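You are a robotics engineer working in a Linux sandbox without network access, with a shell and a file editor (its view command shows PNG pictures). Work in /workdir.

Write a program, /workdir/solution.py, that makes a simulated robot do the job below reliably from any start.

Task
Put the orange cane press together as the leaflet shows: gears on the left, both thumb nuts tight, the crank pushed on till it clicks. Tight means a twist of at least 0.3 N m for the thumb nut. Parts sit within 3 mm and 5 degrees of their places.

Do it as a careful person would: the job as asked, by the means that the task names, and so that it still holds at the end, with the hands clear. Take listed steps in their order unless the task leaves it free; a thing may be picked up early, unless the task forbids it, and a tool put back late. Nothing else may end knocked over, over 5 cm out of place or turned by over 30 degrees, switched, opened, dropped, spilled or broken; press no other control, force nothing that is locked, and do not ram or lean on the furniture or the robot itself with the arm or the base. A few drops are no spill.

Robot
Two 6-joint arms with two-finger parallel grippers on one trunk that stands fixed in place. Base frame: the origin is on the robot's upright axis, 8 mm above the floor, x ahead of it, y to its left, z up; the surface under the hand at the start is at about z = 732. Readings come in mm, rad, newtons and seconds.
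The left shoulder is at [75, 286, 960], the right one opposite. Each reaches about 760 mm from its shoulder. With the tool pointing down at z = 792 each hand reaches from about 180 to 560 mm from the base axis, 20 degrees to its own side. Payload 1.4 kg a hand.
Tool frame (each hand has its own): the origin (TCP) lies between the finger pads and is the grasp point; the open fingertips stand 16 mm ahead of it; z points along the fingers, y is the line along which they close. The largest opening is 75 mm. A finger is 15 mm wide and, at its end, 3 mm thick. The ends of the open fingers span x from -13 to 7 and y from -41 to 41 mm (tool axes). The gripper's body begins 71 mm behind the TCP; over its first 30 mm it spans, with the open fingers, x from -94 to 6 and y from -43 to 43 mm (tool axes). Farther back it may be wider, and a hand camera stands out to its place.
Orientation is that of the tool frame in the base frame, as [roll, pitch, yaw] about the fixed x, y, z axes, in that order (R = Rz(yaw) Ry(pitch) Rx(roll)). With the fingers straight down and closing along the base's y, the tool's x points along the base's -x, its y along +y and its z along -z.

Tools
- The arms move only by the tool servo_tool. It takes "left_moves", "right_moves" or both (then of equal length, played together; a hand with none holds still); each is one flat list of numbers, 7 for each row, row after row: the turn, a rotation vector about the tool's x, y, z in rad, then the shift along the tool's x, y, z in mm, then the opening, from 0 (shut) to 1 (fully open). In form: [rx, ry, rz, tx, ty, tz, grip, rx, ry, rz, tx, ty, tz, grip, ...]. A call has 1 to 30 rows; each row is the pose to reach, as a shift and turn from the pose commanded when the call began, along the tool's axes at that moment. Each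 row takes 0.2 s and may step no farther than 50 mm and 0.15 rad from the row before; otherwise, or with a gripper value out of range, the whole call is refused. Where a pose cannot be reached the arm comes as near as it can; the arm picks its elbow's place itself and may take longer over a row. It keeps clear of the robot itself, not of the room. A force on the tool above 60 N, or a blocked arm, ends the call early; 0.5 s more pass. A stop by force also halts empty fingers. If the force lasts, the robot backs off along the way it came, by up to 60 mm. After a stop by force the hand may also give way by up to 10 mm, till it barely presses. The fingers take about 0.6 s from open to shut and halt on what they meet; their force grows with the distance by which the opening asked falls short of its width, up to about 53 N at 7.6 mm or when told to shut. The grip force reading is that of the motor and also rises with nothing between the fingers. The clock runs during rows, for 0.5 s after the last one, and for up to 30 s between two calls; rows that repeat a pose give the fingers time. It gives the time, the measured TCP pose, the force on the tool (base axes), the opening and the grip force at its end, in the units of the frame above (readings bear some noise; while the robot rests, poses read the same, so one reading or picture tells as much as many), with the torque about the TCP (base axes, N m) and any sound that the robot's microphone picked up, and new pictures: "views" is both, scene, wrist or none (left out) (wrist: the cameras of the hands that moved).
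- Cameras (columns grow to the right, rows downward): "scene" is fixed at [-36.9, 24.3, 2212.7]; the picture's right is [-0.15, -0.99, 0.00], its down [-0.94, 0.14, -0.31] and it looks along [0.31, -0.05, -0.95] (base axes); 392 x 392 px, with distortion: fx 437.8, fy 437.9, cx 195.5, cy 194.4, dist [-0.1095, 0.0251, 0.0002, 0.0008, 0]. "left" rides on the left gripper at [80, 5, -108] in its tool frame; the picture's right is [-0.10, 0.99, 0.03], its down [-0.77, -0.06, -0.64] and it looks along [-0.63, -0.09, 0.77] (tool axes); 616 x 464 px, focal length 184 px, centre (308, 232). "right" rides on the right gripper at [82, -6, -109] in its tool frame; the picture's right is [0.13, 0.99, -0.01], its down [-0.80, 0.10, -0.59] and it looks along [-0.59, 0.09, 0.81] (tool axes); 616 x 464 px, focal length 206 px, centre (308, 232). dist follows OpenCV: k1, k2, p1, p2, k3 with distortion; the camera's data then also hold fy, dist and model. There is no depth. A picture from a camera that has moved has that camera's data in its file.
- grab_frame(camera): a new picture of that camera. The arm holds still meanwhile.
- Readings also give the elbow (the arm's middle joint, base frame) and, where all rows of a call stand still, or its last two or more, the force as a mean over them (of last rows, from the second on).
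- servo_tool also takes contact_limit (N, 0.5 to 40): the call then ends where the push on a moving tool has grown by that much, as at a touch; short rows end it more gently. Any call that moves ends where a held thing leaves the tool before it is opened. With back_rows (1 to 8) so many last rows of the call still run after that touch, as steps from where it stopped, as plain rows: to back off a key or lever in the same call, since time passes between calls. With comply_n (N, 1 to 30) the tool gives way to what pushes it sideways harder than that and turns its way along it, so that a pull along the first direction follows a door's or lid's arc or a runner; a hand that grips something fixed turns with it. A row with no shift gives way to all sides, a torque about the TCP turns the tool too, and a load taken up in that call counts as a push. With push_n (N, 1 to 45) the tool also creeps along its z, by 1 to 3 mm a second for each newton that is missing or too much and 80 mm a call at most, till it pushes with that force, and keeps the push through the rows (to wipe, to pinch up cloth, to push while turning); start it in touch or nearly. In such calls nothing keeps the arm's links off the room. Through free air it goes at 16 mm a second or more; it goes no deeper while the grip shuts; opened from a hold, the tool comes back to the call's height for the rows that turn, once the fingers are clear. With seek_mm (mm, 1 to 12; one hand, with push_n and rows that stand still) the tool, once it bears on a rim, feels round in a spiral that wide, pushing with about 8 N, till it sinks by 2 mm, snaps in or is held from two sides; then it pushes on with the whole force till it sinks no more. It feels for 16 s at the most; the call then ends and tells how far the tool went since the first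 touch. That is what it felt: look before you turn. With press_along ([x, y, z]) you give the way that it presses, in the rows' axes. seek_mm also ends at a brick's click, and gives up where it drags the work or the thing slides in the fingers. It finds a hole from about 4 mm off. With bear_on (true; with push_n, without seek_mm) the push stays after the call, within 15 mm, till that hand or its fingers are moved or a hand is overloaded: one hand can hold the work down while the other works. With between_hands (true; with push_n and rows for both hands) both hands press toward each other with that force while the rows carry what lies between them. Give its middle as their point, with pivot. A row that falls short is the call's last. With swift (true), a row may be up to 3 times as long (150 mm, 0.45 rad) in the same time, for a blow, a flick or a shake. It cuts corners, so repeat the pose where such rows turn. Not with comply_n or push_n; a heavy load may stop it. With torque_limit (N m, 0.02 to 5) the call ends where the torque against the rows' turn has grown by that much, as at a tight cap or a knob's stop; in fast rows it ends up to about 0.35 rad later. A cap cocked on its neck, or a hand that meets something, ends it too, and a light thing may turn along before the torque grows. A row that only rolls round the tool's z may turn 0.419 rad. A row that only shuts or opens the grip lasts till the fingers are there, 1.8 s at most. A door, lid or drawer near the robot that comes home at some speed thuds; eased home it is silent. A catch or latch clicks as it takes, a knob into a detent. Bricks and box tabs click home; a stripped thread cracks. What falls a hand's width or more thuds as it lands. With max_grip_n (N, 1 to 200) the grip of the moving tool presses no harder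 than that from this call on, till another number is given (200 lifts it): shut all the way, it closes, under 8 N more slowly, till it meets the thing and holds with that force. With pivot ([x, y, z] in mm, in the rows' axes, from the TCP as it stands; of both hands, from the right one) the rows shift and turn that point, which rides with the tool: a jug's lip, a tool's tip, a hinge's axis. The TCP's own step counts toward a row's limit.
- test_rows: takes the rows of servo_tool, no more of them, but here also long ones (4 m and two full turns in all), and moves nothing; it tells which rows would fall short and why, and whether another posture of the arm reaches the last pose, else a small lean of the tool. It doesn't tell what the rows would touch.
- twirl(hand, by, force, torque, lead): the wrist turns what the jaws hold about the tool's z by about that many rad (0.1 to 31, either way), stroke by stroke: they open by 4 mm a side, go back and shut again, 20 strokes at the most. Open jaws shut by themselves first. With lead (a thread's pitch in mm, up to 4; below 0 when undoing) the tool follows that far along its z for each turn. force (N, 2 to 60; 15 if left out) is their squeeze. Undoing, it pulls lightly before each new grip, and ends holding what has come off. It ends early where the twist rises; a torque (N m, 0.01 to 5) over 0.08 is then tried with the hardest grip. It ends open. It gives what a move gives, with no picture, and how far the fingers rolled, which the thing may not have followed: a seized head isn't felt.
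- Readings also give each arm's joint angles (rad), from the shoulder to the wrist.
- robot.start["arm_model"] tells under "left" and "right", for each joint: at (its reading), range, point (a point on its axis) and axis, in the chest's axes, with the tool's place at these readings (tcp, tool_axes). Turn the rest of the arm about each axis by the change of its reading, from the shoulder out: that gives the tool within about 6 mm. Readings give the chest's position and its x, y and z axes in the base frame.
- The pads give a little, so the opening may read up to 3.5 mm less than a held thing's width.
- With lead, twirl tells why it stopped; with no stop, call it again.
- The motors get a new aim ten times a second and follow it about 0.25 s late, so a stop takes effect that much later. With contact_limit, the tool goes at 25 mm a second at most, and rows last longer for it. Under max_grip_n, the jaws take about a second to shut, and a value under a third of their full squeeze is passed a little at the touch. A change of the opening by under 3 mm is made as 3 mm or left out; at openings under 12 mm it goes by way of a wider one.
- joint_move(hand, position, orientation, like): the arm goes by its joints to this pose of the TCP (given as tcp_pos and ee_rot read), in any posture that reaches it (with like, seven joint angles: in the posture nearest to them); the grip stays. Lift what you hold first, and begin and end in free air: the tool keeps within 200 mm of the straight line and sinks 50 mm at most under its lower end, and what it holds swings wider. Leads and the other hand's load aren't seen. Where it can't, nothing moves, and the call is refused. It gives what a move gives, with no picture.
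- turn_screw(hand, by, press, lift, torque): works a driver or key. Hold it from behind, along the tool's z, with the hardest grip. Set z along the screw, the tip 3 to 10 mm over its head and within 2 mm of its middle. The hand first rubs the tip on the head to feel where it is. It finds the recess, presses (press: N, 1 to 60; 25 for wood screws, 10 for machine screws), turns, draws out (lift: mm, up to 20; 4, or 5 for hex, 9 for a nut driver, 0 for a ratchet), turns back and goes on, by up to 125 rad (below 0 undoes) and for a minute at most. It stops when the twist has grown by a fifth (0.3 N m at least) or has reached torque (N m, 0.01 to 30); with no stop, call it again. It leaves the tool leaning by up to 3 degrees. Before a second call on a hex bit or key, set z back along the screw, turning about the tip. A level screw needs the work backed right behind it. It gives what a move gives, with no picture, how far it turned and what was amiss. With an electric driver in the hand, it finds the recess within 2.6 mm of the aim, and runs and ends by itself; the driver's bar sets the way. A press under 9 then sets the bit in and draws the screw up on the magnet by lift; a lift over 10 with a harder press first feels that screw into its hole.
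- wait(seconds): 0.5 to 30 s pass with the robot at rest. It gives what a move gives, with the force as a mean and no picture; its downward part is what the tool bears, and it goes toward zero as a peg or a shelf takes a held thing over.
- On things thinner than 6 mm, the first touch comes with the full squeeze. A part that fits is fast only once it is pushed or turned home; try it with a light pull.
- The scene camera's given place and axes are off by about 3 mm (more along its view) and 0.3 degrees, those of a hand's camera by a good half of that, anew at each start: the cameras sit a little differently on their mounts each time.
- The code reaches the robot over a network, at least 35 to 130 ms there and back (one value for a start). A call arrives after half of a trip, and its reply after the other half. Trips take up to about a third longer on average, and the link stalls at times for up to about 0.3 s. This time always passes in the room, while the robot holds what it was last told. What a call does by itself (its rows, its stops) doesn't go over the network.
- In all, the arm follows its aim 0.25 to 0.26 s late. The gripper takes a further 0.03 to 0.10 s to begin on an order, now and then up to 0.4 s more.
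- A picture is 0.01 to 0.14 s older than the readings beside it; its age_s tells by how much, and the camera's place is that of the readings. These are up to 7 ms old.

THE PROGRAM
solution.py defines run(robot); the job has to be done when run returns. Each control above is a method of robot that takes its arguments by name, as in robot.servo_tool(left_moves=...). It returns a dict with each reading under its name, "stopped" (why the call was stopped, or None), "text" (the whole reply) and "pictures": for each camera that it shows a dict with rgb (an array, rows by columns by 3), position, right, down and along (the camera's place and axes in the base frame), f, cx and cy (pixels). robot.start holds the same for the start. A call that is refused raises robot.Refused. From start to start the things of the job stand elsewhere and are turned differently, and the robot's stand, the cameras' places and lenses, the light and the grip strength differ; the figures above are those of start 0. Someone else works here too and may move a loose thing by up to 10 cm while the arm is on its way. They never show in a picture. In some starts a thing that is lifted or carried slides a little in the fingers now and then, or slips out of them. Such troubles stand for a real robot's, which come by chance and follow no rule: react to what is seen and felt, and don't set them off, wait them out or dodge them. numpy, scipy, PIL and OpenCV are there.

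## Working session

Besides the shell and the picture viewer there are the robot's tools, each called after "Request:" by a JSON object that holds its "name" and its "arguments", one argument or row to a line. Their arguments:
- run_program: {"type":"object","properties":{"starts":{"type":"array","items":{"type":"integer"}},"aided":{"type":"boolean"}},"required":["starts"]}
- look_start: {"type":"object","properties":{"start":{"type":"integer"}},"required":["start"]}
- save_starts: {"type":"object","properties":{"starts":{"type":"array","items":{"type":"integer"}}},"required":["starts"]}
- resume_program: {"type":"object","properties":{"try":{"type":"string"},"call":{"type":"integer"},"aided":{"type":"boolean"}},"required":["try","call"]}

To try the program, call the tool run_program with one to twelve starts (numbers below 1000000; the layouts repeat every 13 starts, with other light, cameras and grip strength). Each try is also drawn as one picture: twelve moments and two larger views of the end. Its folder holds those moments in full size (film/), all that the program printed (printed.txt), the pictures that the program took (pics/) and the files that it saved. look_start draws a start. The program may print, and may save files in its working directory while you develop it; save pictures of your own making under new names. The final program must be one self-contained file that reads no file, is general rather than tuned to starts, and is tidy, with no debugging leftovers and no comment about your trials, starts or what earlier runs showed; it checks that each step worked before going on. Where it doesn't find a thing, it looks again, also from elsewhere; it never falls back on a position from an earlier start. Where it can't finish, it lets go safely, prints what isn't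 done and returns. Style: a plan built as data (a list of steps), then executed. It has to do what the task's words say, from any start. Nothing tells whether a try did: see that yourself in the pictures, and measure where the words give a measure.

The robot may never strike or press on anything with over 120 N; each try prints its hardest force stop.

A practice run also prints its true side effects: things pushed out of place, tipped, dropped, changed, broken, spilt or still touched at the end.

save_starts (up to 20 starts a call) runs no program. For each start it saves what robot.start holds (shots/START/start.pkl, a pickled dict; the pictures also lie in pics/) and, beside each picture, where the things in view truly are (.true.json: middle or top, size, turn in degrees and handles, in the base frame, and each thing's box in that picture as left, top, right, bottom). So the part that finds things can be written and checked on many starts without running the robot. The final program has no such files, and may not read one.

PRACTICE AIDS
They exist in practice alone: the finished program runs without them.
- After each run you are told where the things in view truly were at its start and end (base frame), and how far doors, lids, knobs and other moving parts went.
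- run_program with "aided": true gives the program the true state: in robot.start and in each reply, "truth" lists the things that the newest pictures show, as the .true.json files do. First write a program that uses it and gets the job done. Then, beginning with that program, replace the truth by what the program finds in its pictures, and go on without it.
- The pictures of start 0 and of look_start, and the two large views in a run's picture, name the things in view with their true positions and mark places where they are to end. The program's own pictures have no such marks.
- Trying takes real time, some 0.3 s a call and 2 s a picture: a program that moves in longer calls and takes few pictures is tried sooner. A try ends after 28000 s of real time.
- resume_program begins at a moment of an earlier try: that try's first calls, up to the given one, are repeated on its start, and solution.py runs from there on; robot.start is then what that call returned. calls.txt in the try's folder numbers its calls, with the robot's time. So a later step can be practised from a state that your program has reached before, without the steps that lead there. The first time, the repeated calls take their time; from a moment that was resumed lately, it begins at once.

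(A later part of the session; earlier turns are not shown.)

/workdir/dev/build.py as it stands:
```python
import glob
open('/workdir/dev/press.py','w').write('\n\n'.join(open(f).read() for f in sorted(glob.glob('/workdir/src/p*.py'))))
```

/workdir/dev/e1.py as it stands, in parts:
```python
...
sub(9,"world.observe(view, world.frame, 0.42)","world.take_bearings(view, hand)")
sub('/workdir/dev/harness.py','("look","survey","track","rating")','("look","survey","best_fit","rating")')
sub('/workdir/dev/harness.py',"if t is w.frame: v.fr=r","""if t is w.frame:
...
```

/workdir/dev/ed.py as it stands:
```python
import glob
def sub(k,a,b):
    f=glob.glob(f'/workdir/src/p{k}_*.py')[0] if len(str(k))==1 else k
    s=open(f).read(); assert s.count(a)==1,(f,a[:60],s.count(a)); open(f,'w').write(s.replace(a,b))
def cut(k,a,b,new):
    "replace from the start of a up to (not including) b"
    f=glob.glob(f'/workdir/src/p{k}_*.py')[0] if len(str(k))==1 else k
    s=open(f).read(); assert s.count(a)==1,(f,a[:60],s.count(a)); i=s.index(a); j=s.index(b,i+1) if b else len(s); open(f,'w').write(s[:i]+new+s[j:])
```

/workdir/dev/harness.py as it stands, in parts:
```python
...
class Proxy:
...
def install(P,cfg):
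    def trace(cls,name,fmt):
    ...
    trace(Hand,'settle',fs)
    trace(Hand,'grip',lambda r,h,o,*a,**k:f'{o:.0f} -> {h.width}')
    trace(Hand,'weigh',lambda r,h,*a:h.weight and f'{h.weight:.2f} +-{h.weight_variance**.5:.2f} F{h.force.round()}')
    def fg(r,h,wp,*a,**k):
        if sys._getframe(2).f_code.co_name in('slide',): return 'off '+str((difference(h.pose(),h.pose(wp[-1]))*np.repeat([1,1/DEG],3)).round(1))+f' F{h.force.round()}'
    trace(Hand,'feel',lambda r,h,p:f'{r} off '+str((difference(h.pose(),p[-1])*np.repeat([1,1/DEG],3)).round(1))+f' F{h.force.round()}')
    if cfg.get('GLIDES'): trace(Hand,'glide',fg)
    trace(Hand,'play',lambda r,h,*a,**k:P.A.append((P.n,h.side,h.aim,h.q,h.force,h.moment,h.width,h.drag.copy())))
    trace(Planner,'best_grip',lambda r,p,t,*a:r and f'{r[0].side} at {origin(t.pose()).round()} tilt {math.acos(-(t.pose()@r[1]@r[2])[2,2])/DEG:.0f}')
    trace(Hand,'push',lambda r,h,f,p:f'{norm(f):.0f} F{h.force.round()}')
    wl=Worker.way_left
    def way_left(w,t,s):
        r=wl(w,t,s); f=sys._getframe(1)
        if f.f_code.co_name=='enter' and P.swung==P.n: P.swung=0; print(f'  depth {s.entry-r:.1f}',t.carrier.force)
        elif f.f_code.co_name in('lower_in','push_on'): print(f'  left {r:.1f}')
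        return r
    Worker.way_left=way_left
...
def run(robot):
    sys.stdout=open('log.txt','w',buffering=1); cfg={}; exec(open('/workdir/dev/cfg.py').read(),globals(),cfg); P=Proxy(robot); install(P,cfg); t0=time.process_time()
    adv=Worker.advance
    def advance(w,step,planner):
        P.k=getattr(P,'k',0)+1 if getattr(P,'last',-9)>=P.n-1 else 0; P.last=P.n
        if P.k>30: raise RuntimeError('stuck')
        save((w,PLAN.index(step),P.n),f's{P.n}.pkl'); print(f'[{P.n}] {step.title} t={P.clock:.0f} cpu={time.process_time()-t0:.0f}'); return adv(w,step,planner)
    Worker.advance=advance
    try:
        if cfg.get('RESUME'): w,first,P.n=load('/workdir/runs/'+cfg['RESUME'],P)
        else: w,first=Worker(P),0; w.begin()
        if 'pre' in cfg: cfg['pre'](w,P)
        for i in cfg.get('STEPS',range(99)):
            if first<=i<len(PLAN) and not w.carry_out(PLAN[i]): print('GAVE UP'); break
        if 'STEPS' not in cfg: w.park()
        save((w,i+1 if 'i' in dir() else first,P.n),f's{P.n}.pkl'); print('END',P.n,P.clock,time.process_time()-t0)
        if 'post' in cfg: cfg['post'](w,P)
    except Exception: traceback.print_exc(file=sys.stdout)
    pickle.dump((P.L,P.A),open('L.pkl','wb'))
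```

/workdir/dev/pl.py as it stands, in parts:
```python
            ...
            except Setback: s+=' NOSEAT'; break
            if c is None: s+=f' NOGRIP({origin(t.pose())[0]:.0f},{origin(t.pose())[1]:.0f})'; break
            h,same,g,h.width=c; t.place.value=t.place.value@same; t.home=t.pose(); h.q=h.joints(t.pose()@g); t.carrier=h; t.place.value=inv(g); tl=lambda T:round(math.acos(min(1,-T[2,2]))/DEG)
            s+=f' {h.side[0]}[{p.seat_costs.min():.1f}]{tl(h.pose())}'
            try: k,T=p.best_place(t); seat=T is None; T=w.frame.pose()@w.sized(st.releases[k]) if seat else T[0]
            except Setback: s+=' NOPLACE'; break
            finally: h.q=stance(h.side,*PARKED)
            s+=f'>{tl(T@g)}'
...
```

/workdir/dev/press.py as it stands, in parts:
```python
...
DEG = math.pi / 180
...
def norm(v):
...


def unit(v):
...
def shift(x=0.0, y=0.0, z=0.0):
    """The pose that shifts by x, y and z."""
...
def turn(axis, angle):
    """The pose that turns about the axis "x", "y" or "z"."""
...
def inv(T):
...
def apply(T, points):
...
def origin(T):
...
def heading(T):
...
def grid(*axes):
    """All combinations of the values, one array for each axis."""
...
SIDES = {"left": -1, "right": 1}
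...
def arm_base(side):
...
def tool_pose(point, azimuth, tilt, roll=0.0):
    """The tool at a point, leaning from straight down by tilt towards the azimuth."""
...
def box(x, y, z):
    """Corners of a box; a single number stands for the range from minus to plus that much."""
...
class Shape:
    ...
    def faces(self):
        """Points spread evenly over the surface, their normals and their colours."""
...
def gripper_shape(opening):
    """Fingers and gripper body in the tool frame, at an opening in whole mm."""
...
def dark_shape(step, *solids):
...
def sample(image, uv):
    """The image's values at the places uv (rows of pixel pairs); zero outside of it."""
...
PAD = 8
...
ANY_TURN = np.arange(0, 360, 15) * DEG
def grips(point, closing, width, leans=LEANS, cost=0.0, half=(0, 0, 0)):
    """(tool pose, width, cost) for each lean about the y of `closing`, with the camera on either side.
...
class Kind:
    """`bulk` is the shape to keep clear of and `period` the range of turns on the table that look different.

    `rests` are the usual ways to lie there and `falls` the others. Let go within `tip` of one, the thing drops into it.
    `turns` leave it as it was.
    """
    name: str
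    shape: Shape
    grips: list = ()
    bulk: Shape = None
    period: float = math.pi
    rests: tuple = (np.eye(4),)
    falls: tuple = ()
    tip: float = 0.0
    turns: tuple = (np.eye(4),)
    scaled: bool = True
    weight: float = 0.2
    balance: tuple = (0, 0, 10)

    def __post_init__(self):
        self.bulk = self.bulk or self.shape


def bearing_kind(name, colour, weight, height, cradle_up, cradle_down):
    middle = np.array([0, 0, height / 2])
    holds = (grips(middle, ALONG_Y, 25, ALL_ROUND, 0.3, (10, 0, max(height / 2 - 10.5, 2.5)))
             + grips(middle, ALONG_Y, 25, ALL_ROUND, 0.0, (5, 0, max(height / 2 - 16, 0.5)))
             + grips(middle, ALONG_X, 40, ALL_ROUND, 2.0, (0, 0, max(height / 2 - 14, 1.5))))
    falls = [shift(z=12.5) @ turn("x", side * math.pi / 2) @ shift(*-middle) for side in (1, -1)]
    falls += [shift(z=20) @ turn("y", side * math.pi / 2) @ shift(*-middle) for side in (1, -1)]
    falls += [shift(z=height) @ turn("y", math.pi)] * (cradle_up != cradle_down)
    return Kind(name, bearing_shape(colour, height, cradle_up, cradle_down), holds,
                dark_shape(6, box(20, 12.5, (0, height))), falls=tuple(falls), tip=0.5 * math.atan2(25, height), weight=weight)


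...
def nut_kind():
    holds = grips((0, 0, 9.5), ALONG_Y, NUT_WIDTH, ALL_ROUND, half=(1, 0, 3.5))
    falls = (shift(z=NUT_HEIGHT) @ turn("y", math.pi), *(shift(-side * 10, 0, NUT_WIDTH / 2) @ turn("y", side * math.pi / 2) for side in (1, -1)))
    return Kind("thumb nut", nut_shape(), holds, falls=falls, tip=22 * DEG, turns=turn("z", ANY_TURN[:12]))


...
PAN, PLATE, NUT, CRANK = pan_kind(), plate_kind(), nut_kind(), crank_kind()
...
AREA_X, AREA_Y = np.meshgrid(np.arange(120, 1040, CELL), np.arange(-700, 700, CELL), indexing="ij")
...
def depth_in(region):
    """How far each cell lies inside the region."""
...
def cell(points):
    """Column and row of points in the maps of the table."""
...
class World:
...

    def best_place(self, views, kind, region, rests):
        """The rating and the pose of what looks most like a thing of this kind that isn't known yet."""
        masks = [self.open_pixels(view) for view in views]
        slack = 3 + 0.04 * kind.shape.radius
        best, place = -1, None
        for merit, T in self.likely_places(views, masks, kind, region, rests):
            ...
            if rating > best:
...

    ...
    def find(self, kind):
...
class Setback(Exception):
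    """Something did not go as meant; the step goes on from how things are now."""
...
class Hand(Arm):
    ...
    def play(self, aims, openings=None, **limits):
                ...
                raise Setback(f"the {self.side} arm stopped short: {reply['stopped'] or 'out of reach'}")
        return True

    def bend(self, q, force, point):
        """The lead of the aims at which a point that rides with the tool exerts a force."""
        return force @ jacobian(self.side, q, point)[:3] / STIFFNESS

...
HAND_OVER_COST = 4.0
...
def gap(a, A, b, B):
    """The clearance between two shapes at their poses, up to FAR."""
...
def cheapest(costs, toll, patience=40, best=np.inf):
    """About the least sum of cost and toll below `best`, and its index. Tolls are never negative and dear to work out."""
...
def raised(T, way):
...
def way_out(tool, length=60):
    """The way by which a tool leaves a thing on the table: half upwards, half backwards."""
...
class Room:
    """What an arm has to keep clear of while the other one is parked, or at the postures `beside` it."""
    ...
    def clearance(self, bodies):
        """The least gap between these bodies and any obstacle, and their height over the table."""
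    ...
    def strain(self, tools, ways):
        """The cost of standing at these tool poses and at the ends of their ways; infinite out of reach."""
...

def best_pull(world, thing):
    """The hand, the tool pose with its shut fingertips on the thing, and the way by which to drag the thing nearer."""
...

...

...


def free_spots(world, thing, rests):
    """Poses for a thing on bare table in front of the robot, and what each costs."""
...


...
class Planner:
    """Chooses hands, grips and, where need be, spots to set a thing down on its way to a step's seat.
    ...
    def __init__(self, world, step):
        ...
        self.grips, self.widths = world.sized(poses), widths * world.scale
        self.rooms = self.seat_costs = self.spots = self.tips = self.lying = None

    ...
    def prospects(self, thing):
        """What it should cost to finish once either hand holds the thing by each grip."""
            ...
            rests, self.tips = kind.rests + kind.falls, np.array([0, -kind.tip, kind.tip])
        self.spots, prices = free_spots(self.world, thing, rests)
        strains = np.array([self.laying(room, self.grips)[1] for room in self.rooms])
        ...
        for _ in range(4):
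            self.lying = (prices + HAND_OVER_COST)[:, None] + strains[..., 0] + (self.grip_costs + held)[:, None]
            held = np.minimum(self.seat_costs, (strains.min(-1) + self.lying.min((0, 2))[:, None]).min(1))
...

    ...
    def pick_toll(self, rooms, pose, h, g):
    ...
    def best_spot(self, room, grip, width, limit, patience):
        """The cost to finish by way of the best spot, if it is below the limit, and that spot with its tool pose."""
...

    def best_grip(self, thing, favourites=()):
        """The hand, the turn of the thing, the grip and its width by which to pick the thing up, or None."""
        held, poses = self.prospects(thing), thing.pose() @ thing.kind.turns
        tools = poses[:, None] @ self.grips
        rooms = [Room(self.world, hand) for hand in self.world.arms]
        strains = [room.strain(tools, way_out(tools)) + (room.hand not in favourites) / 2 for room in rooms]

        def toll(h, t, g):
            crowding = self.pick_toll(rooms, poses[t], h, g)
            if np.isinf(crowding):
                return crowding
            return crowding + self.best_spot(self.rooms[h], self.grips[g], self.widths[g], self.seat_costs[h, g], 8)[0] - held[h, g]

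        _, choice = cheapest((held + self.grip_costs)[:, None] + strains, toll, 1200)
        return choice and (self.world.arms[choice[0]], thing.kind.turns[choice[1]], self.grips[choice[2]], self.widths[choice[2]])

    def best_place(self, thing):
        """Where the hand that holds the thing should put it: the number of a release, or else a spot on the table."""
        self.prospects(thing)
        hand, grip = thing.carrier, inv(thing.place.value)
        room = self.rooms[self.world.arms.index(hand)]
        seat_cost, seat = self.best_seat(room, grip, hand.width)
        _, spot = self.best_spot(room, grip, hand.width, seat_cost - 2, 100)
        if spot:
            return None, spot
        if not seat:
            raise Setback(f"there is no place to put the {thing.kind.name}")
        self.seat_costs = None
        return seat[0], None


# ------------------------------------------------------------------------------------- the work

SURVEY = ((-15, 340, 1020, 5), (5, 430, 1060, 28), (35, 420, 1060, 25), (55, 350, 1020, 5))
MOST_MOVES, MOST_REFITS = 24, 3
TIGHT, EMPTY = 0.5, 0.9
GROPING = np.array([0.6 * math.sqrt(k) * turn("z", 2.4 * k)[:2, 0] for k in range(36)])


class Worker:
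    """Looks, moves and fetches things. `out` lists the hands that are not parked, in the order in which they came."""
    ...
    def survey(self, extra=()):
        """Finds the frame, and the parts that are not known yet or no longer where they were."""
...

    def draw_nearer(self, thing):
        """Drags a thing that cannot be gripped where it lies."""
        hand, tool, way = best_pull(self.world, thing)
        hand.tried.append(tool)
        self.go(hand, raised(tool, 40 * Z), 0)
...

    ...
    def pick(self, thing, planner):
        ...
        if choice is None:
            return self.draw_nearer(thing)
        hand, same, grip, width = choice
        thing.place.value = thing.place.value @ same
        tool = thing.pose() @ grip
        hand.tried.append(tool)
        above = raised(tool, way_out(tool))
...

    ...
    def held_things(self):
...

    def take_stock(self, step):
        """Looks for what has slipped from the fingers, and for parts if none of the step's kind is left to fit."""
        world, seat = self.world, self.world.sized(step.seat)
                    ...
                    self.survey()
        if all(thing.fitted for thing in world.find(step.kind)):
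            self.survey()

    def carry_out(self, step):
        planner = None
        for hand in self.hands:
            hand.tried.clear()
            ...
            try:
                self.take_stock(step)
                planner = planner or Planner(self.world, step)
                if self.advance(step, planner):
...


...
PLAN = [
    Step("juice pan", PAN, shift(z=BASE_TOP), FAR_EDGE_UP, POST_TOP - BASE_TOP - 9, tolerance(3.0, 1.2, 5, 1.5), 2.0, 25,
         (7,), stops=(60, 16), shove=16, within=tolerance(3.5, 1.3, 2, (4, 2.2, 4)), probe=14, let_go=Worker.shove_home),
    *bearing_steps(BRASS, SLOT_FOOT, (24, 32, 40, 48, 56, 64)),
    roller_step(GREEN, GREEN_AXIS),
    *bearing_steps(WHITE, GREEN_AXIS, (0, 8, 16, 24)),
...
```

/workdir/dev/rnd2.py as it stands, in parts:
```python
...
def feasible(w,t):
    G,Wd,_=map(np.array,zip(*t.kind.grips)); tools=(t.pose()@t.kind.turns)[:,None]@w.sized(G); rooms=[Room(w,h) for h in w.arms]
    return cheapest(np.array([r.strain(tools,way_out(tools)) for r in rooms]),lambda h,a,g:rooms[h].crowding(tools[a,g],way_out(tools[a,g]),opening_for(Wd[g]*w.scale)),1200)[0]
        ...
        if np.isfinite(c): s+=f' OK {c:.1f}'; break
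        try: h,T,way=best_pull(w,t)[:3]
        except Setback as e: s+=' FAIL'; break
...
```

```bash
cd /workdir/dev && cat > e.py <<'E'
from ed import *
sub(4,'''    `turns` leave it as it was.
''','''    It can be gripped as if it were turned by any of the `turns`: being round, or since the fingers square it up.
''')
sub(4,'''    turns: tuple = (np.eye(4),)
''','''    turns: tuple = (0,)
    turn_cost: float = 12.0
''')
sub(4,'turns=turn("z", ANY_TURN[:12]))','turns=ANY_TURN[:12], turn_cost=0.0)')
sub(4,'''holds,
                dark_shape(6, box(20, 12.5, (0, height))), falls=tuple(falls), tip=0.5 * math.atan2(25, height), weight=weight)''',
'''holds, dark_shape(6, box(20, 12.5, (0, height))),
                falls=tuple(falls), tip=0.5 * math.atan2(25, height), turns=np.arange(-28, 29, 14) * DEG, weight=weight)''')
cut(8,'def best_pull(world, thing):','def free_spots','''def best_fingerhold(world, thing, way):
    """The hand, and the tool pose with its shut fingertips on top of a thing, to drag it a way without upsetting it."""
    body, shape = world.body(thing), thing.kind.shape
    rooms = [Room(world, hand, thing) for hand in world.arms]
    middle = apply(body, [shape.centre])[0]
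    points = apply(body, shape.faces[0][shape.faces[1] @ body[2, :3] > 0.7])
    loaded = points + 0.25 * (points[:, 2:] - rooms[0].floor) * unit(way)
    which, tilt, roll = grid(np.arange(len(points)), np.arange(-12, 70, 8) * DEG, np.arange(-90, 91, 45) * DEG)
    tools = np.array([tool_pose(points[which].T, math.atan2(*(middle - arm_base(side))[1::-1]), tilt, roll) for side in SIDES]) @ shift(z=-2 * PAD)
    strains = np.array([room.strain(T, 40 * Z) + room.strain(raised(T, way), 50 * Z) for room, T in zip(rooms, tools)])

    def toll(h, i):
        if gap(gripper_shape(0), raised(tools[h, i], 7 * Z), shape, body) < 2:
            return np.inf
        return rooms[h].crowding(tools[h, i], way, 0) + rooms[h].crowding(raised(tools[h, i], 45 * Z), way, 0)

    _, choice = cheapest(strains / 2 + 6 * (norm((loaded[which] - middle)[:, :2]) / shape.radius)**2, toll, 1500)
    return choice and (world.arms[choice[0]], tools[choice])


''')
sub(8,'self.rooms = self.seat_costs = self.spots = self.tips = self.lying = None','self.rooms = self.seat_costs = self.spots = self.prices = self.tips = self.lying = None')
sub(8,'self.spots, prices = free_spots','self.spots, self.prices = free_spots')
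sub(8,'(prices + HAND_OVER_COST)','(self.prices + HAND_OVER_COST)')
cut(8,'    def best_grip(self','    def best_place(self','''    def best_grip(self, thing, favourites=()):
        """The hand, its tool pose, the grip and its width by which to pick the thing up, or None."""
        kind, held = thing.kind, self.prospects(thing)
        poses = thing.pose() @ turn("z", np.array(kind.turns))
        tools = poses[:, None] @ self.grips
        rooms = [Room(self.world, hand) for hand in self.world.arms]
        strains = [room.strain(tools, way_out(tools)) + (room.hand not in favourites) / 2 for room in rooms]

        def toll(h, t, g):
            crowding = self.pick_toll(rooms, poses[t], h, g)
            if np.isinf(crowding):
                return crowding
            return crowding + self.best_spot(self.rooms[h], self.grips[g], self.widths[g], self.seat_costs[h, g], 8)[0] - held[h, g]

        _, choice = cheapest((held + self.grip_costs)[:, None] + kind.turn_cost * np.abs(kind.turns)[:, None] + strains, toll, 1500)
        return choice and (self.world.arms[choice[0]], tools[choice[1:]], self.grips[choice[2]], self.widths[choice[2]])

    def best_pull(self, thing):
        """The hand, its tool pose and the straight way by which to drag a thing to where it is easier to grip."""
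        world, (bearing, length) = self.world, grid(ANY_TURN, (40, 80, 120))
        ways = length[:, None] * turn("z", bearing)[:, :3, 0]
        ends = apply(world.body(thing), [thing.kind.shape.centre]) + ways
        costs = length / 100 + (norm(ends[:, None] - origin(self.spots)) / 50 + self.prices).min(1)
        costs[sample(depth_in(world.table_top & (AREA_X > 200)), cell(ends)[None])[0] < 40] = np.inf

        def toll(i):
            path = raised(world.body(thing), np.arange(20, length[i] + 11, 10)[:, None] * unit(ways[i]))
            clear = self.rooms[0].clearance([(thing.kind.bulk, T) for T in path])[0]
            if clear < 4 or not best_fingerhold(world, thing, ways[i]):
                return np.inf
            pose = raised(thing.pose(), ways[i])
            strains = np.array([room.strain(pose @ self.grips, 45 * Z) for room in self.rooms])
            return 12 / clear + cheapest(strains, functools.partial(self.pick_toll, self.rooms, pose), best=5)[0]

        _, choice = cheapest(costs, toll, len(ways))
        if choice is None:
            raise Setback(f"the {thing.kind.name} is out of reach")
        return *best_fingerhold(world, thing, ways[choice]), ways[choice]

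''')
sub(9,'''    def draw_nearer(self, thing):
        """Drags a thing that cannot be gripped where it lies."""
        hand, tool, way = best_pull(self.world, thing)
''','''    def drag(self, thing, hand, tool, way):
        """Moves a thing that cannot be gripped where it lies, with the fingertips on top of it."""
''')
sub(9,'''            return self.draw_nearer(thing)
        hand, same, grip, width = choice
        thing.place.value = thing.place.value @ same
        tool = thing.pose() @ grip
''','''            return self.drag(thing, *planner.best_pull(thing))
        hand, tool, grip, width = choice
''')
sub('harness.py',"tilt {math.acos(-(t.pose()@r[1]@r[2])[2,2])/DEG:.0f}')","turn {heading(inv(t.pose())@r[1]@inv(r[2]))/DEG:.0f} tilt {math.acos(-r[1][2,2])/DEG:.0f}')\n    trace(Planner,'best_pull',lambda r,p,t:f'!! PULL {r[0].side} {origin(t.pose())[:2].round()} by {r[2][:2].round()} tilt {math.acos(-r[1][2,2])/DEG:.0f}')\n    trace(Worker,'drag',lambda r,w,t,*a:f'!! to {origin(t.pose())[:2].round()}')")
sub('rnd.py','(t.pose()@t.kind.turns)',"(t.pose()@turn('z',np.array(t.kind.turns)))")
sub('rnd2.py','(t.pose()@t.kind.turns)',"(t.pose()@turn('z',np.array(t.kind.turns)))")
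sub('rnd2.py','h,T,way=best_pull(w,t)[:3]','P=Planner(w,PLAN[i]); P.prospects(t); h,T,way=P.best_pull(t)')
sub('pl.py','h,same,g,h.width=c; t.place.value=t.place.value@same;','h,T,g,h.width=c; t.place.value=inv(w.table.pose())@T@inv(g);')
sub('pl.py',"""if c is None: s+=f' NOGRIP({origin(t.pose())[0]:.0f},{origin(t.pose())[1]:.0f})'; break""","""if c is None:
                s+=f' NOGRIP({origin(t.pose())[0]:.0f},{origin(t.pose())[1]:.0f})'
                try: way=p.best_pull(t)[2]; t.place.value=raised(t.place.value,way); s+=f'{way[:2].round()}'; continue
                except Setback: s+=' NOPULL'; break
            a=heading(inv(t.pose())@c[1]@inv(c[2]))/DEG
            if t.kind is not NUT and abs(a)>1: s+=f' TURN{a:.0f}'""")
E
python3 e.py && python3 build.py && (python3 rnd2.py > a.txt & python3 pl.py 4 12 > b.txt; wait); cat a.txt b.txt
```

```text
7 crank [733. 185.] pull l[-116.  -31.] tilt 36 OK 1.4 4
4 top plate [740. 228.] pull l[-120.    0.] tilt 36 OK 3.2 4
0 crank [ 228. -309.] pull r[ 60. 104.] tilt 4 OK 0.9 3
0 crank [707. 190.] pull l[-116.  -31.] tilt 36 OK 1.4 4
3 crank [662. 156.] pull l[-116.  -31.] tilt 28 OK 0.6 5
1 brass bearing [730. 157.] OK 7.5 0
0 brass bearing [ 632. -192.] OK 1.6 1
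4 crank [596. 116.] pull l[-57.  57.] tilt 20 OK 0.8 7
4 brass bearing [742. 400.] pull l[-104.  -60.] tilt 44 OK 0.8 2
2 brass bearing [ 733. -312.] pull r[-40. -69.] tilt 36 OK 2.6 9
9 top plate [694. -55.] pull r[-31. 116.] tilt 36 OK 3.8 62
2 black bearing [721. 147.] OK 3.9 0
5 black bearing [734. 356.] OK 3.2 0
8 crank [ 559. -106.] pull r[-39.  10.] tilt 20 OK 0.6 8
7 black bearing [737. 418.] OK 3.4 0
4 juice p: l[1.1]0>30d7 | L brass: l[2.2]0>0d32 | R brass: TURN14 r[2.6]15>15d48 | green g: r[1.1]30>41d1 | L white: TURN-14 l[1.0]0>0d8 | R white: l[1.0]15>15d8 | blue ge: r[0.2]21>21d1 | L black: l[2.9]0>0d14 | R black: l[1.7]15>15d14 | top pla: l[0.2]20>20d0 | L thumb: l[0.6]10>10d8 | R thumb: l[0.7]25>25d8 | crank: l[0.6]8>7d0 45
12 juice p: r[1.0]0>30d7 | L brass: r[2.9]20>20d64 | R brass: r[3.0]15>15d48 | green g: r[1.5]20>20d1 | L white: r[1.4]10>10d16 | R white: r[1.0]25>25d8 | blue ge: r[0.3]21>21d1 | L black: l[2.4]25>25d14 | R black: r[1.3]45>45d14 | top pla: NOGRIP(705,-16)[-104.   60.] l[0.3]40>40d0 | L thumb: r[0.7]15>15d8 | R thumb: l[0.6]45>45d8 | crank: r[0.6]22>22d0 45
```

```bash
cd /workdir && grep -H "!! stopped" runs/0[23]*/log.txt | sed 's/runs\///; s/\/log.txt://' | cut -c1-150 | grep -v "force\|torque" | head -40; grep -H "gone\|not where" runs/0[23]*/log.txt | cut -c1-150
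```

```text
033_start136   [39] !! stopped in row 10 (right hand): the held thing left the tool; the commanded pose is now the measured one
036_start134   [90] !! stopped in row 21 (left hand): the held thing left the tool; the commanded pose is now the measured one
036_start135   [614] !! stopped in row 7 (left hand): the held thing left the tool; the commanded pose is now the measured one
036_start135   [649] !! stopped in row 3 (left hand): the held thing left the tool; the commanded pose is now the measured one
038_start149   [381] !! stopped in row 5 (left hand): the held thing left the tool; the commanded pose is now the measured one
038_start149   [417] !! stopped in row 8 (left hand): the held thing left the tool; the commanded pose is now the measured one
038_start149   [453] !! stopped in row 27 (left hand): the held thing left the tool; the commanded pose is now the measured one
038_start153   [740] !! stopped in row 6 (left hand): the held thing left the tool; the commanded pose is now the measured one
runs/032_start131/log.txt:left thumb nut: the thumb nut is not where it was
runs/034_start136/log.txt:green gear roller: the green gear roller is gone
runs/034_start136/log.txt:green gear roller: the green gear roller is gone
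runs/034_start136/log.txt:green gear roller: the green gear roller is gone
runs/034_start136/log.txt:green gear roller: the green gear roller is gone
runs/036_start134/log.txt:right brass bearing: the brass bearing is not where it was
runs/036_start134/log.txt:right brass bearing: the brass bearing is not where it was
runs/038_start149/log.txt:green gear roller: the green gear roller is not where it was
runs/038_start149/log.txt:blue gear roller: the blue gear roller is not where it was
```

```bash
cd /workdir && for f in 033_start136 036_start134 036_start135 038_start149 038_start153; do echo == $f; grep -B3 -A4 "left the tool; the c" runs/$f/log.txt | grep -v "stopped short\|settle\|weigh" | sed 's/  */ /g' | cut -c1-170; done; grep -i -h "someone\|slip\|moved by" runs/03*/printed.txt runs/03*/calls.txt | head -3 | cut -c1-200
```

```text
== 033_start136
 [35-36] grip 0 -> 2.7
[37] juice pan t=90 cpu=23
 [38] track 61 63 fr 63 moved [-0.3 0.5 -1.4 0.1 0.5 -0.2] true [512.5 -34.6 750. ] tilt 1.2/0
 [39] !! stopped in row 10 (right hand): the held thing left the tool; the commanded pose is now the measured one
 [42-64] survey scale 1.024 [509. -34. 744.] thumb[339 331] thumb[230 158] top p[603 246] green[ 675 -204] blue [ 728 -157] black[381 231] black[ 481 -216] crank[ 555 -27
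[64] juice pan t=142 cpu=32
 [64-64] best_grip right at [348. 51. 745.] tilt 20
 [67] confirm 0.47 frame 0.66 moved [0. 0. 0. 0. 0. 0.] true [512.1 -37.1 754.8]
== 036_start134
[88] left brass bearing t=170 cpu=28
 [89] track 72 72 fr 74 moved [-0.1 -0.6 1.6 -0.3 -0.3 0.1] true [353.3 58.1 738.9] tilt 0.8/1
 [90] !! heard: thud
 [90] !! stopped in row 21 (left hand): the held thing left the tool; the commanded pose is now the measured one
[93] left brass bearing t=180 cpu=29
 [93-93] best_grip left at [562. 359. 741.] tilt 0
 [95] confirm 0.73 frame -1.00 moved [-0.5 -1.1 -0. 0. 0. 0.7] true [351.9 61.7 739.4]
== 036_start135
[612] left thumb nut t=1232 cpu=146
 [613] track 79 77 fr 67 moved [ 0.1 -0. 1.2 -0.1 0.2 -0. ] true [480.1 -37.7 741.3] tilt 0.5/0
 [614] !! heard: thud
 [614] !! stopped in row 7 (left hand): the held thing left the tool; the commanded pose is now the measured one
[617] left thumb nut t=1238 cpu=147
 [617-617] best_grip left at [ 311. -139. 743.] tilt 20
 [619] confirm 0.85 frame 0.59 moved [ 1. -2.6 0. -0. -0. 0.9] true [479.1 -36. 743.3]
--
[641] left thumb nut t=1277 cpu=150
 [645] screw_down 0.81 frame 0.77 moved [ 0.1 0. 1.5 0.1 -0. -1.5] true [479.7 -38.5 743.1]
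 [649] !! stopped in row 3 (left hand): the held thing left the tool; the commanded pose is now the measured one
[651] left thumb nut t=1297 cpu=151
 [655] screw_down 0.82 frame -1.00 moved [-0.2 0.1 1.6 0.1 0. -1.6] true [479.9 -38.6 743. ]
 [658-659] grip 0 -> 0.0
== 038_start149
 [379-380] grip 0 -> 16.3
 [381] !! stopped in row 5 (left hand): the held thing left the tool; the commanded pose is now the measured one
 [384-406] survey scale 1.024 [508. -35. 748.] thumb[339 330] thumb[230 158] crank[ 553 -272] top p[598 245]
[406] top plate t=848 cpu=99
 [406-406] best_grip left at [598. 245. 749.] tilt 35
 [408] tried 0.75 frame 0.70 moved [ 2.6 3.4 0.1 -0. 0.1 0.2] true [514.1 -41.9 747.9]
 [415-416] grip 0 -> 16.3
 [417] !! stopped in row 8 (left hand): the held thing left the tool; the commanded pose is now the measured one
 [420-440] survey scale 1.024 [508. -34. 748.] thumb[339 330] thumb[230 158] crank[ 553 -272] top p[590 260]
[440] top plate t=913 cpu=105
 [440-440] best_grip left at [590. 260. 749.] tilt 10
 [443] tried 0.79 frame -1.00 moved [ 1.9 1.7 0. -0. 0. 0.1] true [513.8 -40.9 747.9]
--
 [449-450] grip 0 -> 16.3
[451] top plate t=936 cpu=106
 [452] track 71 70 fr -100 moved [-0.4 -1.1 0.8 0.1 0.6 0.1] true [512.4 -42.2 745.6] tilt 1.3/1
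 [453] !! stopped in row 27 (left hand): the held thing left the tool; the commanded pose is now the measured one
 [456-478] survey scale 1.024 [508. -34. 748.] thumb[338 330] thumb[230 158] crank[ 553 -272] top p[318 84]
[478] top plate t=987 cpu=111
 [478-478] best_grip left at [318. 84. 749.] tilt 35
 [480] tried 0.51 frame 0.70 moved [ 0.4 -0.1 0.1 0.1 -0.2 0.2] true [512.3 -36.5 747.8]
== 038_start153
 [738-739] grip 0 -> 6.8
 [740] !! stopped in row 6 (left hand): the held thing left the tool; the commanded pose is now the measured one
 [743-765] survey scale 0.942 [ 505. -143. 746.] crank[618 155]
[765] crank t=1487 cpu=121
 [765-765] best_grip left at [618. 155. 758.] tilt 30
 [767] tried 0.69 frame -1.00 moved [-1.1 2.6 -0.2 -0.1 0. 0.3] true [ 500.2 -142.1 749. ]
```

```bash
cd /workdir/dev && cat > e.py <<'E'
from ed import *
sub(9,'''    def take_stock(self, step):
        """Looks for what has slipped from the fingers, and for parts if none of the step's kind is left to fit."""''','''    def take_stock(self, step, in_doubt):
        """Looks for what has slipped from the fingers, and over the table if in doubt or if no part for the step is known."""''')
sub(9,'''        if all(thing.fitted for thing in world.find(step.kind)):
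            self.survey()''','''        if (in_doubt and not self.held_things()) or all(thing.fitted for thing in world.find(step.kind)):
            self.survey()''')
sub(9,'''        planner = None
''','''        planner, in_a_row = None, 0
''')
sub(9,'''                self.take_stock(step)
''','''                self.take_stock(step, in_a_row % 3 == 2)
''')
sub(9,'''                    return True
            except (Setback, self.robot.Refused) as setback:
''','''                    return True
                in_a_row = 0
            except (Setback, self.robot.Refused) as setback:
                in_a_row += 1
''')
sub('harness.py',"    adv=Worker.advance\n","    adv=Worker.advance; print(' ',os.getcwd())\n")
E
python3 e.py && python3 build.py && cat cfg.py ../solution.py
```

```text
import sys; sys.path.insert(0,'/workdir/dev')
from harness import run
```

Request:
{"name": "run_program", "arguments": {
  "starts": [156,159,173,161,167,168],
  "aided": true
}}

```text
start 156: the program ran to its end; ended at 183 s after 96 calls; force stops 0; side effects: the hand isn't clear of cp pan; picture: runs/043_start156/film.png
truly, at the start (base frame, mm): juice pan middle [320.0, -429.0, 743.0], turned 139.0 degrees; brass bearing middle [380.0, 180.0, 742.0], turned 132.0 degrees; brass bearing middle [427.0, 296.0, 742.0], turned -20.0 degrees; white bearing middle [366.0, 323.0, 754.0], turned -145.0 degrees; white bearing middle [362.0, -39.0, 754.0], turned 85.0 degrees; black bearing middle [561.0, 227.0, 748.0], turned 171.0 degrees; black bearing middle [480.0, -15.0, 748.0], turned 160.0 degrees; green gear roller middle [488.0, -415.0, 764.0], turned -178.0 degrees; blue gear roller middle [561.0, -435.0, 764.0], turned 180.0 degrees; top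 plate middle [637.0, -24.0, 746.0], turned 148.0 degrees; thumb nut middle [347.0, -132.0, 740.0], turned -89.0 degrees; thumb nut middle [291.0, -102.0, 740.0], turned 36.0 degrees; press crank middle [333.0, 48.0, 743.0], turned 126.0 degrees; roller rest middle [525.0, -425.0, 741.0], turned -95.0 degrees
truly, at the end (base frame, mm): juice pan middle [454.0, -156.0, 755.0], turned -92.0 degrees; brass bearing middle [380.0, 180.0, 742.0], turned 132.0 degrees; brass bearing middle [427.0, 296.0, 742.0], turned -20.0 degrees; white bearing middle [366.0, 323.0, 754.0], turned -145.0 degrees; white bearing middle [362.0, -39.0, 754.0], turned 85.0 degrees; black bearing middle [561.0, 227.0, 748.0], turned 171.0 degrees; black bearing middle [480.0, -15.0, 748.0], turned 160.0 degrees; green gear roller middle [488.0, -415.0, 764.0], turned -178.0 degrees; blue gear roller middle [561.0, -435.0, 764.0], turned 180.0 degrees; top plate middle [637.0, -24.0, 746.0], turned 148.0 degrees; thumb nut middle [347.0, -132.0, 740.0], turned -89.0 degrees; thumb nut middle [291.0, -102.0, 740.0], turned 36.0 degrees; press crank middle [333.0, 48.0, 743.0], turned 126.0 degrees; roller rest middle [525.0, -425.0, 741.0], turned -95.0 degrees; press leaflet middle [768.0, -394.0, 865.0], turned -105.0 degrees

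start 159: the program ran to its end; ended at 332 s after 140 calls; force stops 0; side effects: none; picture: runs/043_start159/film.png
truly, at the start (base frame, mm): juice pan middle [394.0, -353.0, 749.0], turned -89.0 degrees; brass bearing middle [683.0, 176.0, 748.0], turned 147.0 degrees; brass bearing middle [315.0, 195.0, 748.0], turned -114.0 degrees; white bearing middle [499.0, 360.0, 760.0], turned 79.0 degrees; white bearing middle [393.0, 287.0, 760.0], turned -175.0 degrees; black bearing middle [621.0, 315.0, 754.0], turned -108.0 degrees; black bearing middle [400.0, 215.0, 754.0], turned -39.0 degrees; green gear roller middle [542.0, -333.0, 770.0], turned -68.0 degrees; blue gear roller middle [596.0, -289.0, 770.0], turned -52.0 degrees; top plate middle [524.0, 78.0, 752.0], turned -25.0 degrees; thumb nut middle [342.0, -91.0, 745.0], turned 83.0 degrees; thumb nut middle [384.0, -185.0, 745.0], turned 97.0 degrees; press crank middle [331.0, 56.0, 749.0], turned 37.0 degrees; roller rest middle [569.0, -311.0, 745.0], turned -39.0 degrees; press leaflet middle [840.0, -264.0, 870.0], turned -89.0 degrees
truly, at the end (base frame, mm): juice pan middle [468.0, -94.0, 760.0], turned -86.0 degrees; brass bearing middle [688.0, 183.0, 748.0], turned 148.0 degrees; brass bearing middle [463.0, -37.0, 793.0], turned -87.0 degrees; white bearing middle [499.0, 360.0, 760.0], turned 79.0 degrees; white bearing middle [393.0, 287.0, 760.0], turned -175.0 degrees; black bearing middle [621.0, 315.0, 754.0], turned -108.0 degrees; black bearing middle [400.0, 215.0, 754.0], turned -39.0 degrees; green gear roller middle [542.0, -333.0, 770.0], turned -68.0 degrees; blue gear roller middle [596.0, -289.0, 770.0], turned -52.0 degrees; top plate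 middle [524.0, 78.0, 752.0], turned -25.0 degrees; thumb nut middle [342.0, -91.0, 745.0], turned 83.0 degrees; thumb nut middle [384.0, -185.0, 745.0], turned 97.0 degrees; press crank middle [331.0, 56.0, 749.0], turned 37.0 degrees

start 173: the program ran to its end; ended at 1207 s after 532 calls; force stops 0; side effects: none; picture: runs/043_start173/film.png
truly, at the start (base frame, mm): juice pan middle [250.0, 247.0, 751.0], turned -103.0 degrees; brass bearing middle [562.0, 362.0, 750.0], turned -164.0 degrees; brass bearing middle [245.0, -30.0, 750.0], turned 150.0 degrees; white bearing middle [459.0, 44.0, 762.0], turned -64.0 degrees; white bearing middle [475.0, 311.0, 762.0], turned 11.0 degrees; black bearing middle [370.0, 389.0, 756.0], turned -112.0 degrees; black bearing middle [437.0, 242.0, 756.0], turned -43.0 degrees; green gear roller middle [361.0, -184.0, 771.0], turned -90.0 degrees; blue gear roller middle [432.0, -172.0, 771.0], turned -104.0 degrees; top plate middle [588.0, 159.0, 754.0], turned -86.0 degrees; thumb nut middle [233.0, 161.0, 748.0], turned -133.0 degrees; thumb nut middle [215.0, 37.0, 748.0], turned -88.0 degrees; press crank middle [226.0, -142.0, 751.0], turned -178.0 degrees; roller rest middle [396.0, -178.0, 749.0], turned -70.0 degrees; press leaflet middle [684.0, -200.0, 873.0], turned -85.0 degrees
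truly, at the end (base frame, mm): juice pan middle [352.0, 59.0, 765.0], turned 87.0 degrees; green gear roller middle [355.0, 66.0, 803.0], turned -1.0 degrees; blue gear roller middle [354.0, 52.0, 847.0], turned 179.0 degrees; top plate middle [354.0, 60.0, 894.0], turned -91.0 degrees; thumb nut middle [233.0, 161.0, 748.0], turned -133.0 degrees; thumb nut middle [215.0, 37.0, 748.0], turned -88.0 degrees; press crank middle [226.0, -142.0, 751.0], turned -178.0 degrees

start 161: the program ran to its end; ended at 1795 s after 924 calls; force stops 0; side effects: none; picture: runs/043_start161/film.png
truly, at the start (base frame, mm): juice pan middle [380.0, 173.0, 756.0], turned 179.0 degrees; brass bearing middle [378.0, 307.0, 755.0], turned -67.0 degrees; brass bearing middle [283.0, 176.0, 755.0], turned 161.0 degrees; white bearing middle [367.0, 365.0, 768.0], turned 174.0 degrees; white bearing middle [711.0, 255.0, 768.0], turned -74.0 degrees; black bearing middle [478.0, 282.0, 761.0], turned 88.0 degrees; black bearing middle [297.0, 262.0, 761.0], turned 5.0 degrees; green gear roller middle [558.0, -261.0, 779.0], turned -43.0 degrees; blue gear roller middle [619.0, -219.0, 779.0], turned -48.0 degrees; top plate middle [636.0, 133.0, 759.0], turned 65.0 degrees; thumb nut middle [353.0, 18.0, 753.0], turned 94.0 degrees; thumb nut middle [315.0, -142.0, 753.0], turned -105.0 degrees; press crank middle [370.0, -266.0, 756.0], turned 170.0 degrees; roller rest middle [588.0, -240.0, 753.0], turned -44.0 degrees; press leaflet middle [831.0, -233.0, 876.0], turned -79.0 degrees
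truly, at the end (base frame, mm): juice pan middle [482.0, -37.0, 769.0], turned 90.0 degrees; brass bearing middle [482.0, -100.0, 803.0], turned -89.0 degrees; white bearing middle [481.0, -99.0, 838.0], turned 91.0 degrees; black bearing middle [481.0, -99.0, 880.0], turned -89.0 degrees; green gear roller middle [480.0, -31.0, 814.0], turned -179.0 degrees; blue gear roller middle [480.0, -46.0, 862.0], turned -179.0 degrees; top plate middle [481.0, -39.0, 914.0], turned 91.0 degrees; thumb nut middle [449.0, 21.0, 916.0], turned -155.0 degrees; thumb nut middle [512.0, -99.0, 916.0], turned -17.0 degrees; press crank middle [484.0, -170.0, 823.0], turned 1.0 degrees

start 167: the program ran to its end; ended at 2110 s after 998 calls; force stops 0; side effects: none; picture: runs/043_start167/film.png
truly, at the start (base frame, mm): juice pan middle [393.0, 209.0, 756.0], turned 131.0 degrees; brass bearing middle [387.0, -149.0, 755.0], turned 133.0 degrees; brass bearing middle [341.0, -75.0, 755.0], turned -46.0 degrees; white bearing middle [311.0, 384.0, 768.0], turned -151.0 degrees; white bearing middle [496.0, 243.0, 768.0], turned -91.0 degrees; black bearing middle [324.0, 108.0, 761.0], turned 124.0 degrees; black bearing middle [327.0, 320.0, 761.0], turned -104.0 degrees; green gear roller middle [525.0, -228.0, 777.0], turned -89.0 degrees; blue gear roller middle [601.0, -201.0, 777.0], turned -142.0 degrees; top plate middle [648.0, 114.0, 759.0], turned -113.0 degrees; thumb nut middle [605.0, 341.0, 753.0], turned 28.0 degrees; thumb nut middle [316.0, -24.0, 753.0], turned -99.0 degrees; press crank middle [376.0, -234.0, 756.0], turned 173.0 degrees; roller rest middle [561.0, -211.0, 753.0], turned -55.0 degrees; press leaflet middle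 [843.0, -285.0, 877.0], turned -81.0 degrees
truly, at the end (base frame, mm): juice pan middle [471.0, -20.0, 772.0], turned 96.0 degrees; brass bearing middle [480.0, -80.0, 802.0], turned 97.0 degrees; white bearing middle [480.0, -80.0, 837.0], turned -83.0 degrees; black bearing middle [480.0, -80.0, 878.0], turned 97.0 degrees; green gear roller middle [473.0, -14.0, 813.0], turned -173.0 degrees; blue gear roller middle [473.0, -28.0, 861.0], turned 7.0 degrees; top plate middle [472.0, -21.0, 912.0], turned -84.0 degrees; thumb nut middle [509.0, -76.0, 914.0], turned -48.0 degrees; thumb nut middle [436.0, 35.0, 914.0], turned 117.0 degrees; press crank middle [490.0, -149.0, 822.0], turned 7.0 degrees

start 168: the program ran to its end; ended at 1400 s after 671 calls; force stops 0; side effects: none; picture: runs/043_start168/film.png
truly, at the start (base frame, mm): juice pan middle [290.0, -345.0, 743.0], turned 78.0 degrees; brass bearing middle [306.0, -183.0, 742.0], turned 15.0 degrees; brass bearing middle [491.0, 55.0, 742.0], turned 94.0 degrees; white bearing middle [313.0, 219.0, 754.0], turned -26.0 degrees; white bearing middle [540.0, -80.0, 754.0], turned 25.0 degrees; black bearing middle [448.0, 204.0, 748.0], turned 130.0 degrees; black bearing middle [392.0, 249.0, 748.0], turned 15.0 degrees; green gear roller middle [530.0, -293.0, 764.0], turned -93.0 degrees; blue gear roller middle [600.0, -310.0, 764.0], turned -97.0 degrees; top plate middle [709.0, -6.0, 746.0], turned 166.0 degrees; thumb nut middle [320.0, -47.0, 739.0], turned -32.0 degrees; thumb nut middle [534.0, 302.0, 739.0], turned 135.0 degrees; press crank middle [351.0, 99.0, 743.0], turned -165.0 degrees; roller rest middle [565.0, -301.0, 739.0], turned -93.0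 degrees; press leaflet middle [769.0, -388.0, 863.0], turned -100.0 degrees
truly, at the end (base frame, mm): juice pan middle [437.0, -102.0, 755.0], turned -92.0 degrees; brass bearing middle [434.0, -159.0, 789.0], turned 87.0 degrees; white bearing middle [434.0, -159.0, 824.0], turned -93.0 degrees; black bearing middle [434.0, -159.0, 865.0], turned -93.0 degrees; green gear roller middle [438.0, -92.0, 800.0], turned 177.0 degrees; blue gear roller middle [437.0, -107.0, 847.0], turned -3.0 degrees; top plate middle [439.0, -99.0, 899.0], turned 87.0 degrees; thumb nut middle [411.0, -39.0, 900.0], turned 36.0 degrees; thumb nut middle [464.0, -161.0, 900.0], turned -79.0 degrees; press crank middle [430.0, -229.0, 808.0], turned 174.0 degrees
```

```bash
cd /workdir; for s in 156 159 173; do echo == $s; tail -n 14 runs/043_start$s/log.txt | sed 's/  */ /g' | cut -c1-170; done; head -1 runs/043_start156/log.txt
```

```text
== 156
GAVE UP
Traceback (most recent call last):
 File "/workdir/dev/harness.py", line 89, in run
 if 'STEPS' not in cfg: w.park()
 ~~~~~~^^
 File "/workdir/dev/press.py", line 1832, in park
 self.travel(self.out[-1], stance(self.out[-1].side, *PARKED))
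 ~~~~~~~~~~~^^^^^^^^^^^^^^^^^^^^^^^^^^^^^^^^^^^^^^^^^^^^^^^^^^
 File "/workdir/dev/press.py", line 1818, in travel
 route = [hand.q, *Room(self.world, hand, beside=[hand.partner.q]).route(q, max(hand.width, opening or 0))]
 ~~~~~~~~~~~~~~~~~~~~~~~~~~~~~~~~~~~~~~~~~~~~~~~~~~~~~^^^^^^^^^^^^^^^^^^^^^^^^^^^^^^^^^^
 File "/workdir/dev/press.py", line 1519, in route
 raise Setback("there is no clear way for the arm")
press.Setback: there is no clear way for the arm
== 159
right brass bearing: there is no clear way for the arm
[132] right brass bearing t=262 cpu=106
 [133] track 64 64 fr -100 moved [ 0. -0. -0. -0. -0. 0.] true [463.3 -88.7 736. ] tilt 1.6/1
right brass bearing: there is no clear way for the arm
[133] right brass bearing t=262 cpu=108
 [134] track 65 65 fr -100 moved [ 0. -0. -0. 0. 0. -0.] true [463.3 -88.7 736.1] tilt 1.6/1
right brass bearing: there is no clear way for the arm
[134] right brass bearing t=262 cpu=111
 [135] track 65 65 fr -100 moved [ 0. -0. 0. -0. -0. 0.] true [463.3 -88.7 736. ] tilt 1.6/1
right brass bearing: there is no clear way for the arm
 [136-136] weigh 0.94 +-0.46 F[-0. 0. -2.]
 [136-137] feel True off [-0.3 0.1 0.5 -0.2 0.2 -0.1] F[-5. 1. -1.]
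GAVE UP
END 140 332.3 113.011961291
== 173
 [511-511] best_grip left at [211. 35. 743.] turn 105 tilt 30
left thumb nut: there is no clear way for the arm
[511] left thumb nut t=1164 cpu=239
 [511-511] best_grip left at [211. 35. 743.] turn 105 tilt 20
left thumb nut: there is no clear way for the arm
[511] left thumb nut t=1164 cpu=241
 [511-511] best_grip left at [211. 35. 743.] turn 105 tilt 30
left thumb nut: there is no clear way for the arm
 [511-531] survey scale 0.933 [350. 56. 742.] thumb[211 35] thumb[231 159] crank[255 -99]
[531] left thumb nut t=1203 cpu=244
 [531-531] best_grip left at [211. 35. 743.] turn 105 tilt 20
left thumb nut: there is no clear way for the arm
GAVE UP
END 532 1207.1 246.042417592
  /workdir/runs/043_start156
```

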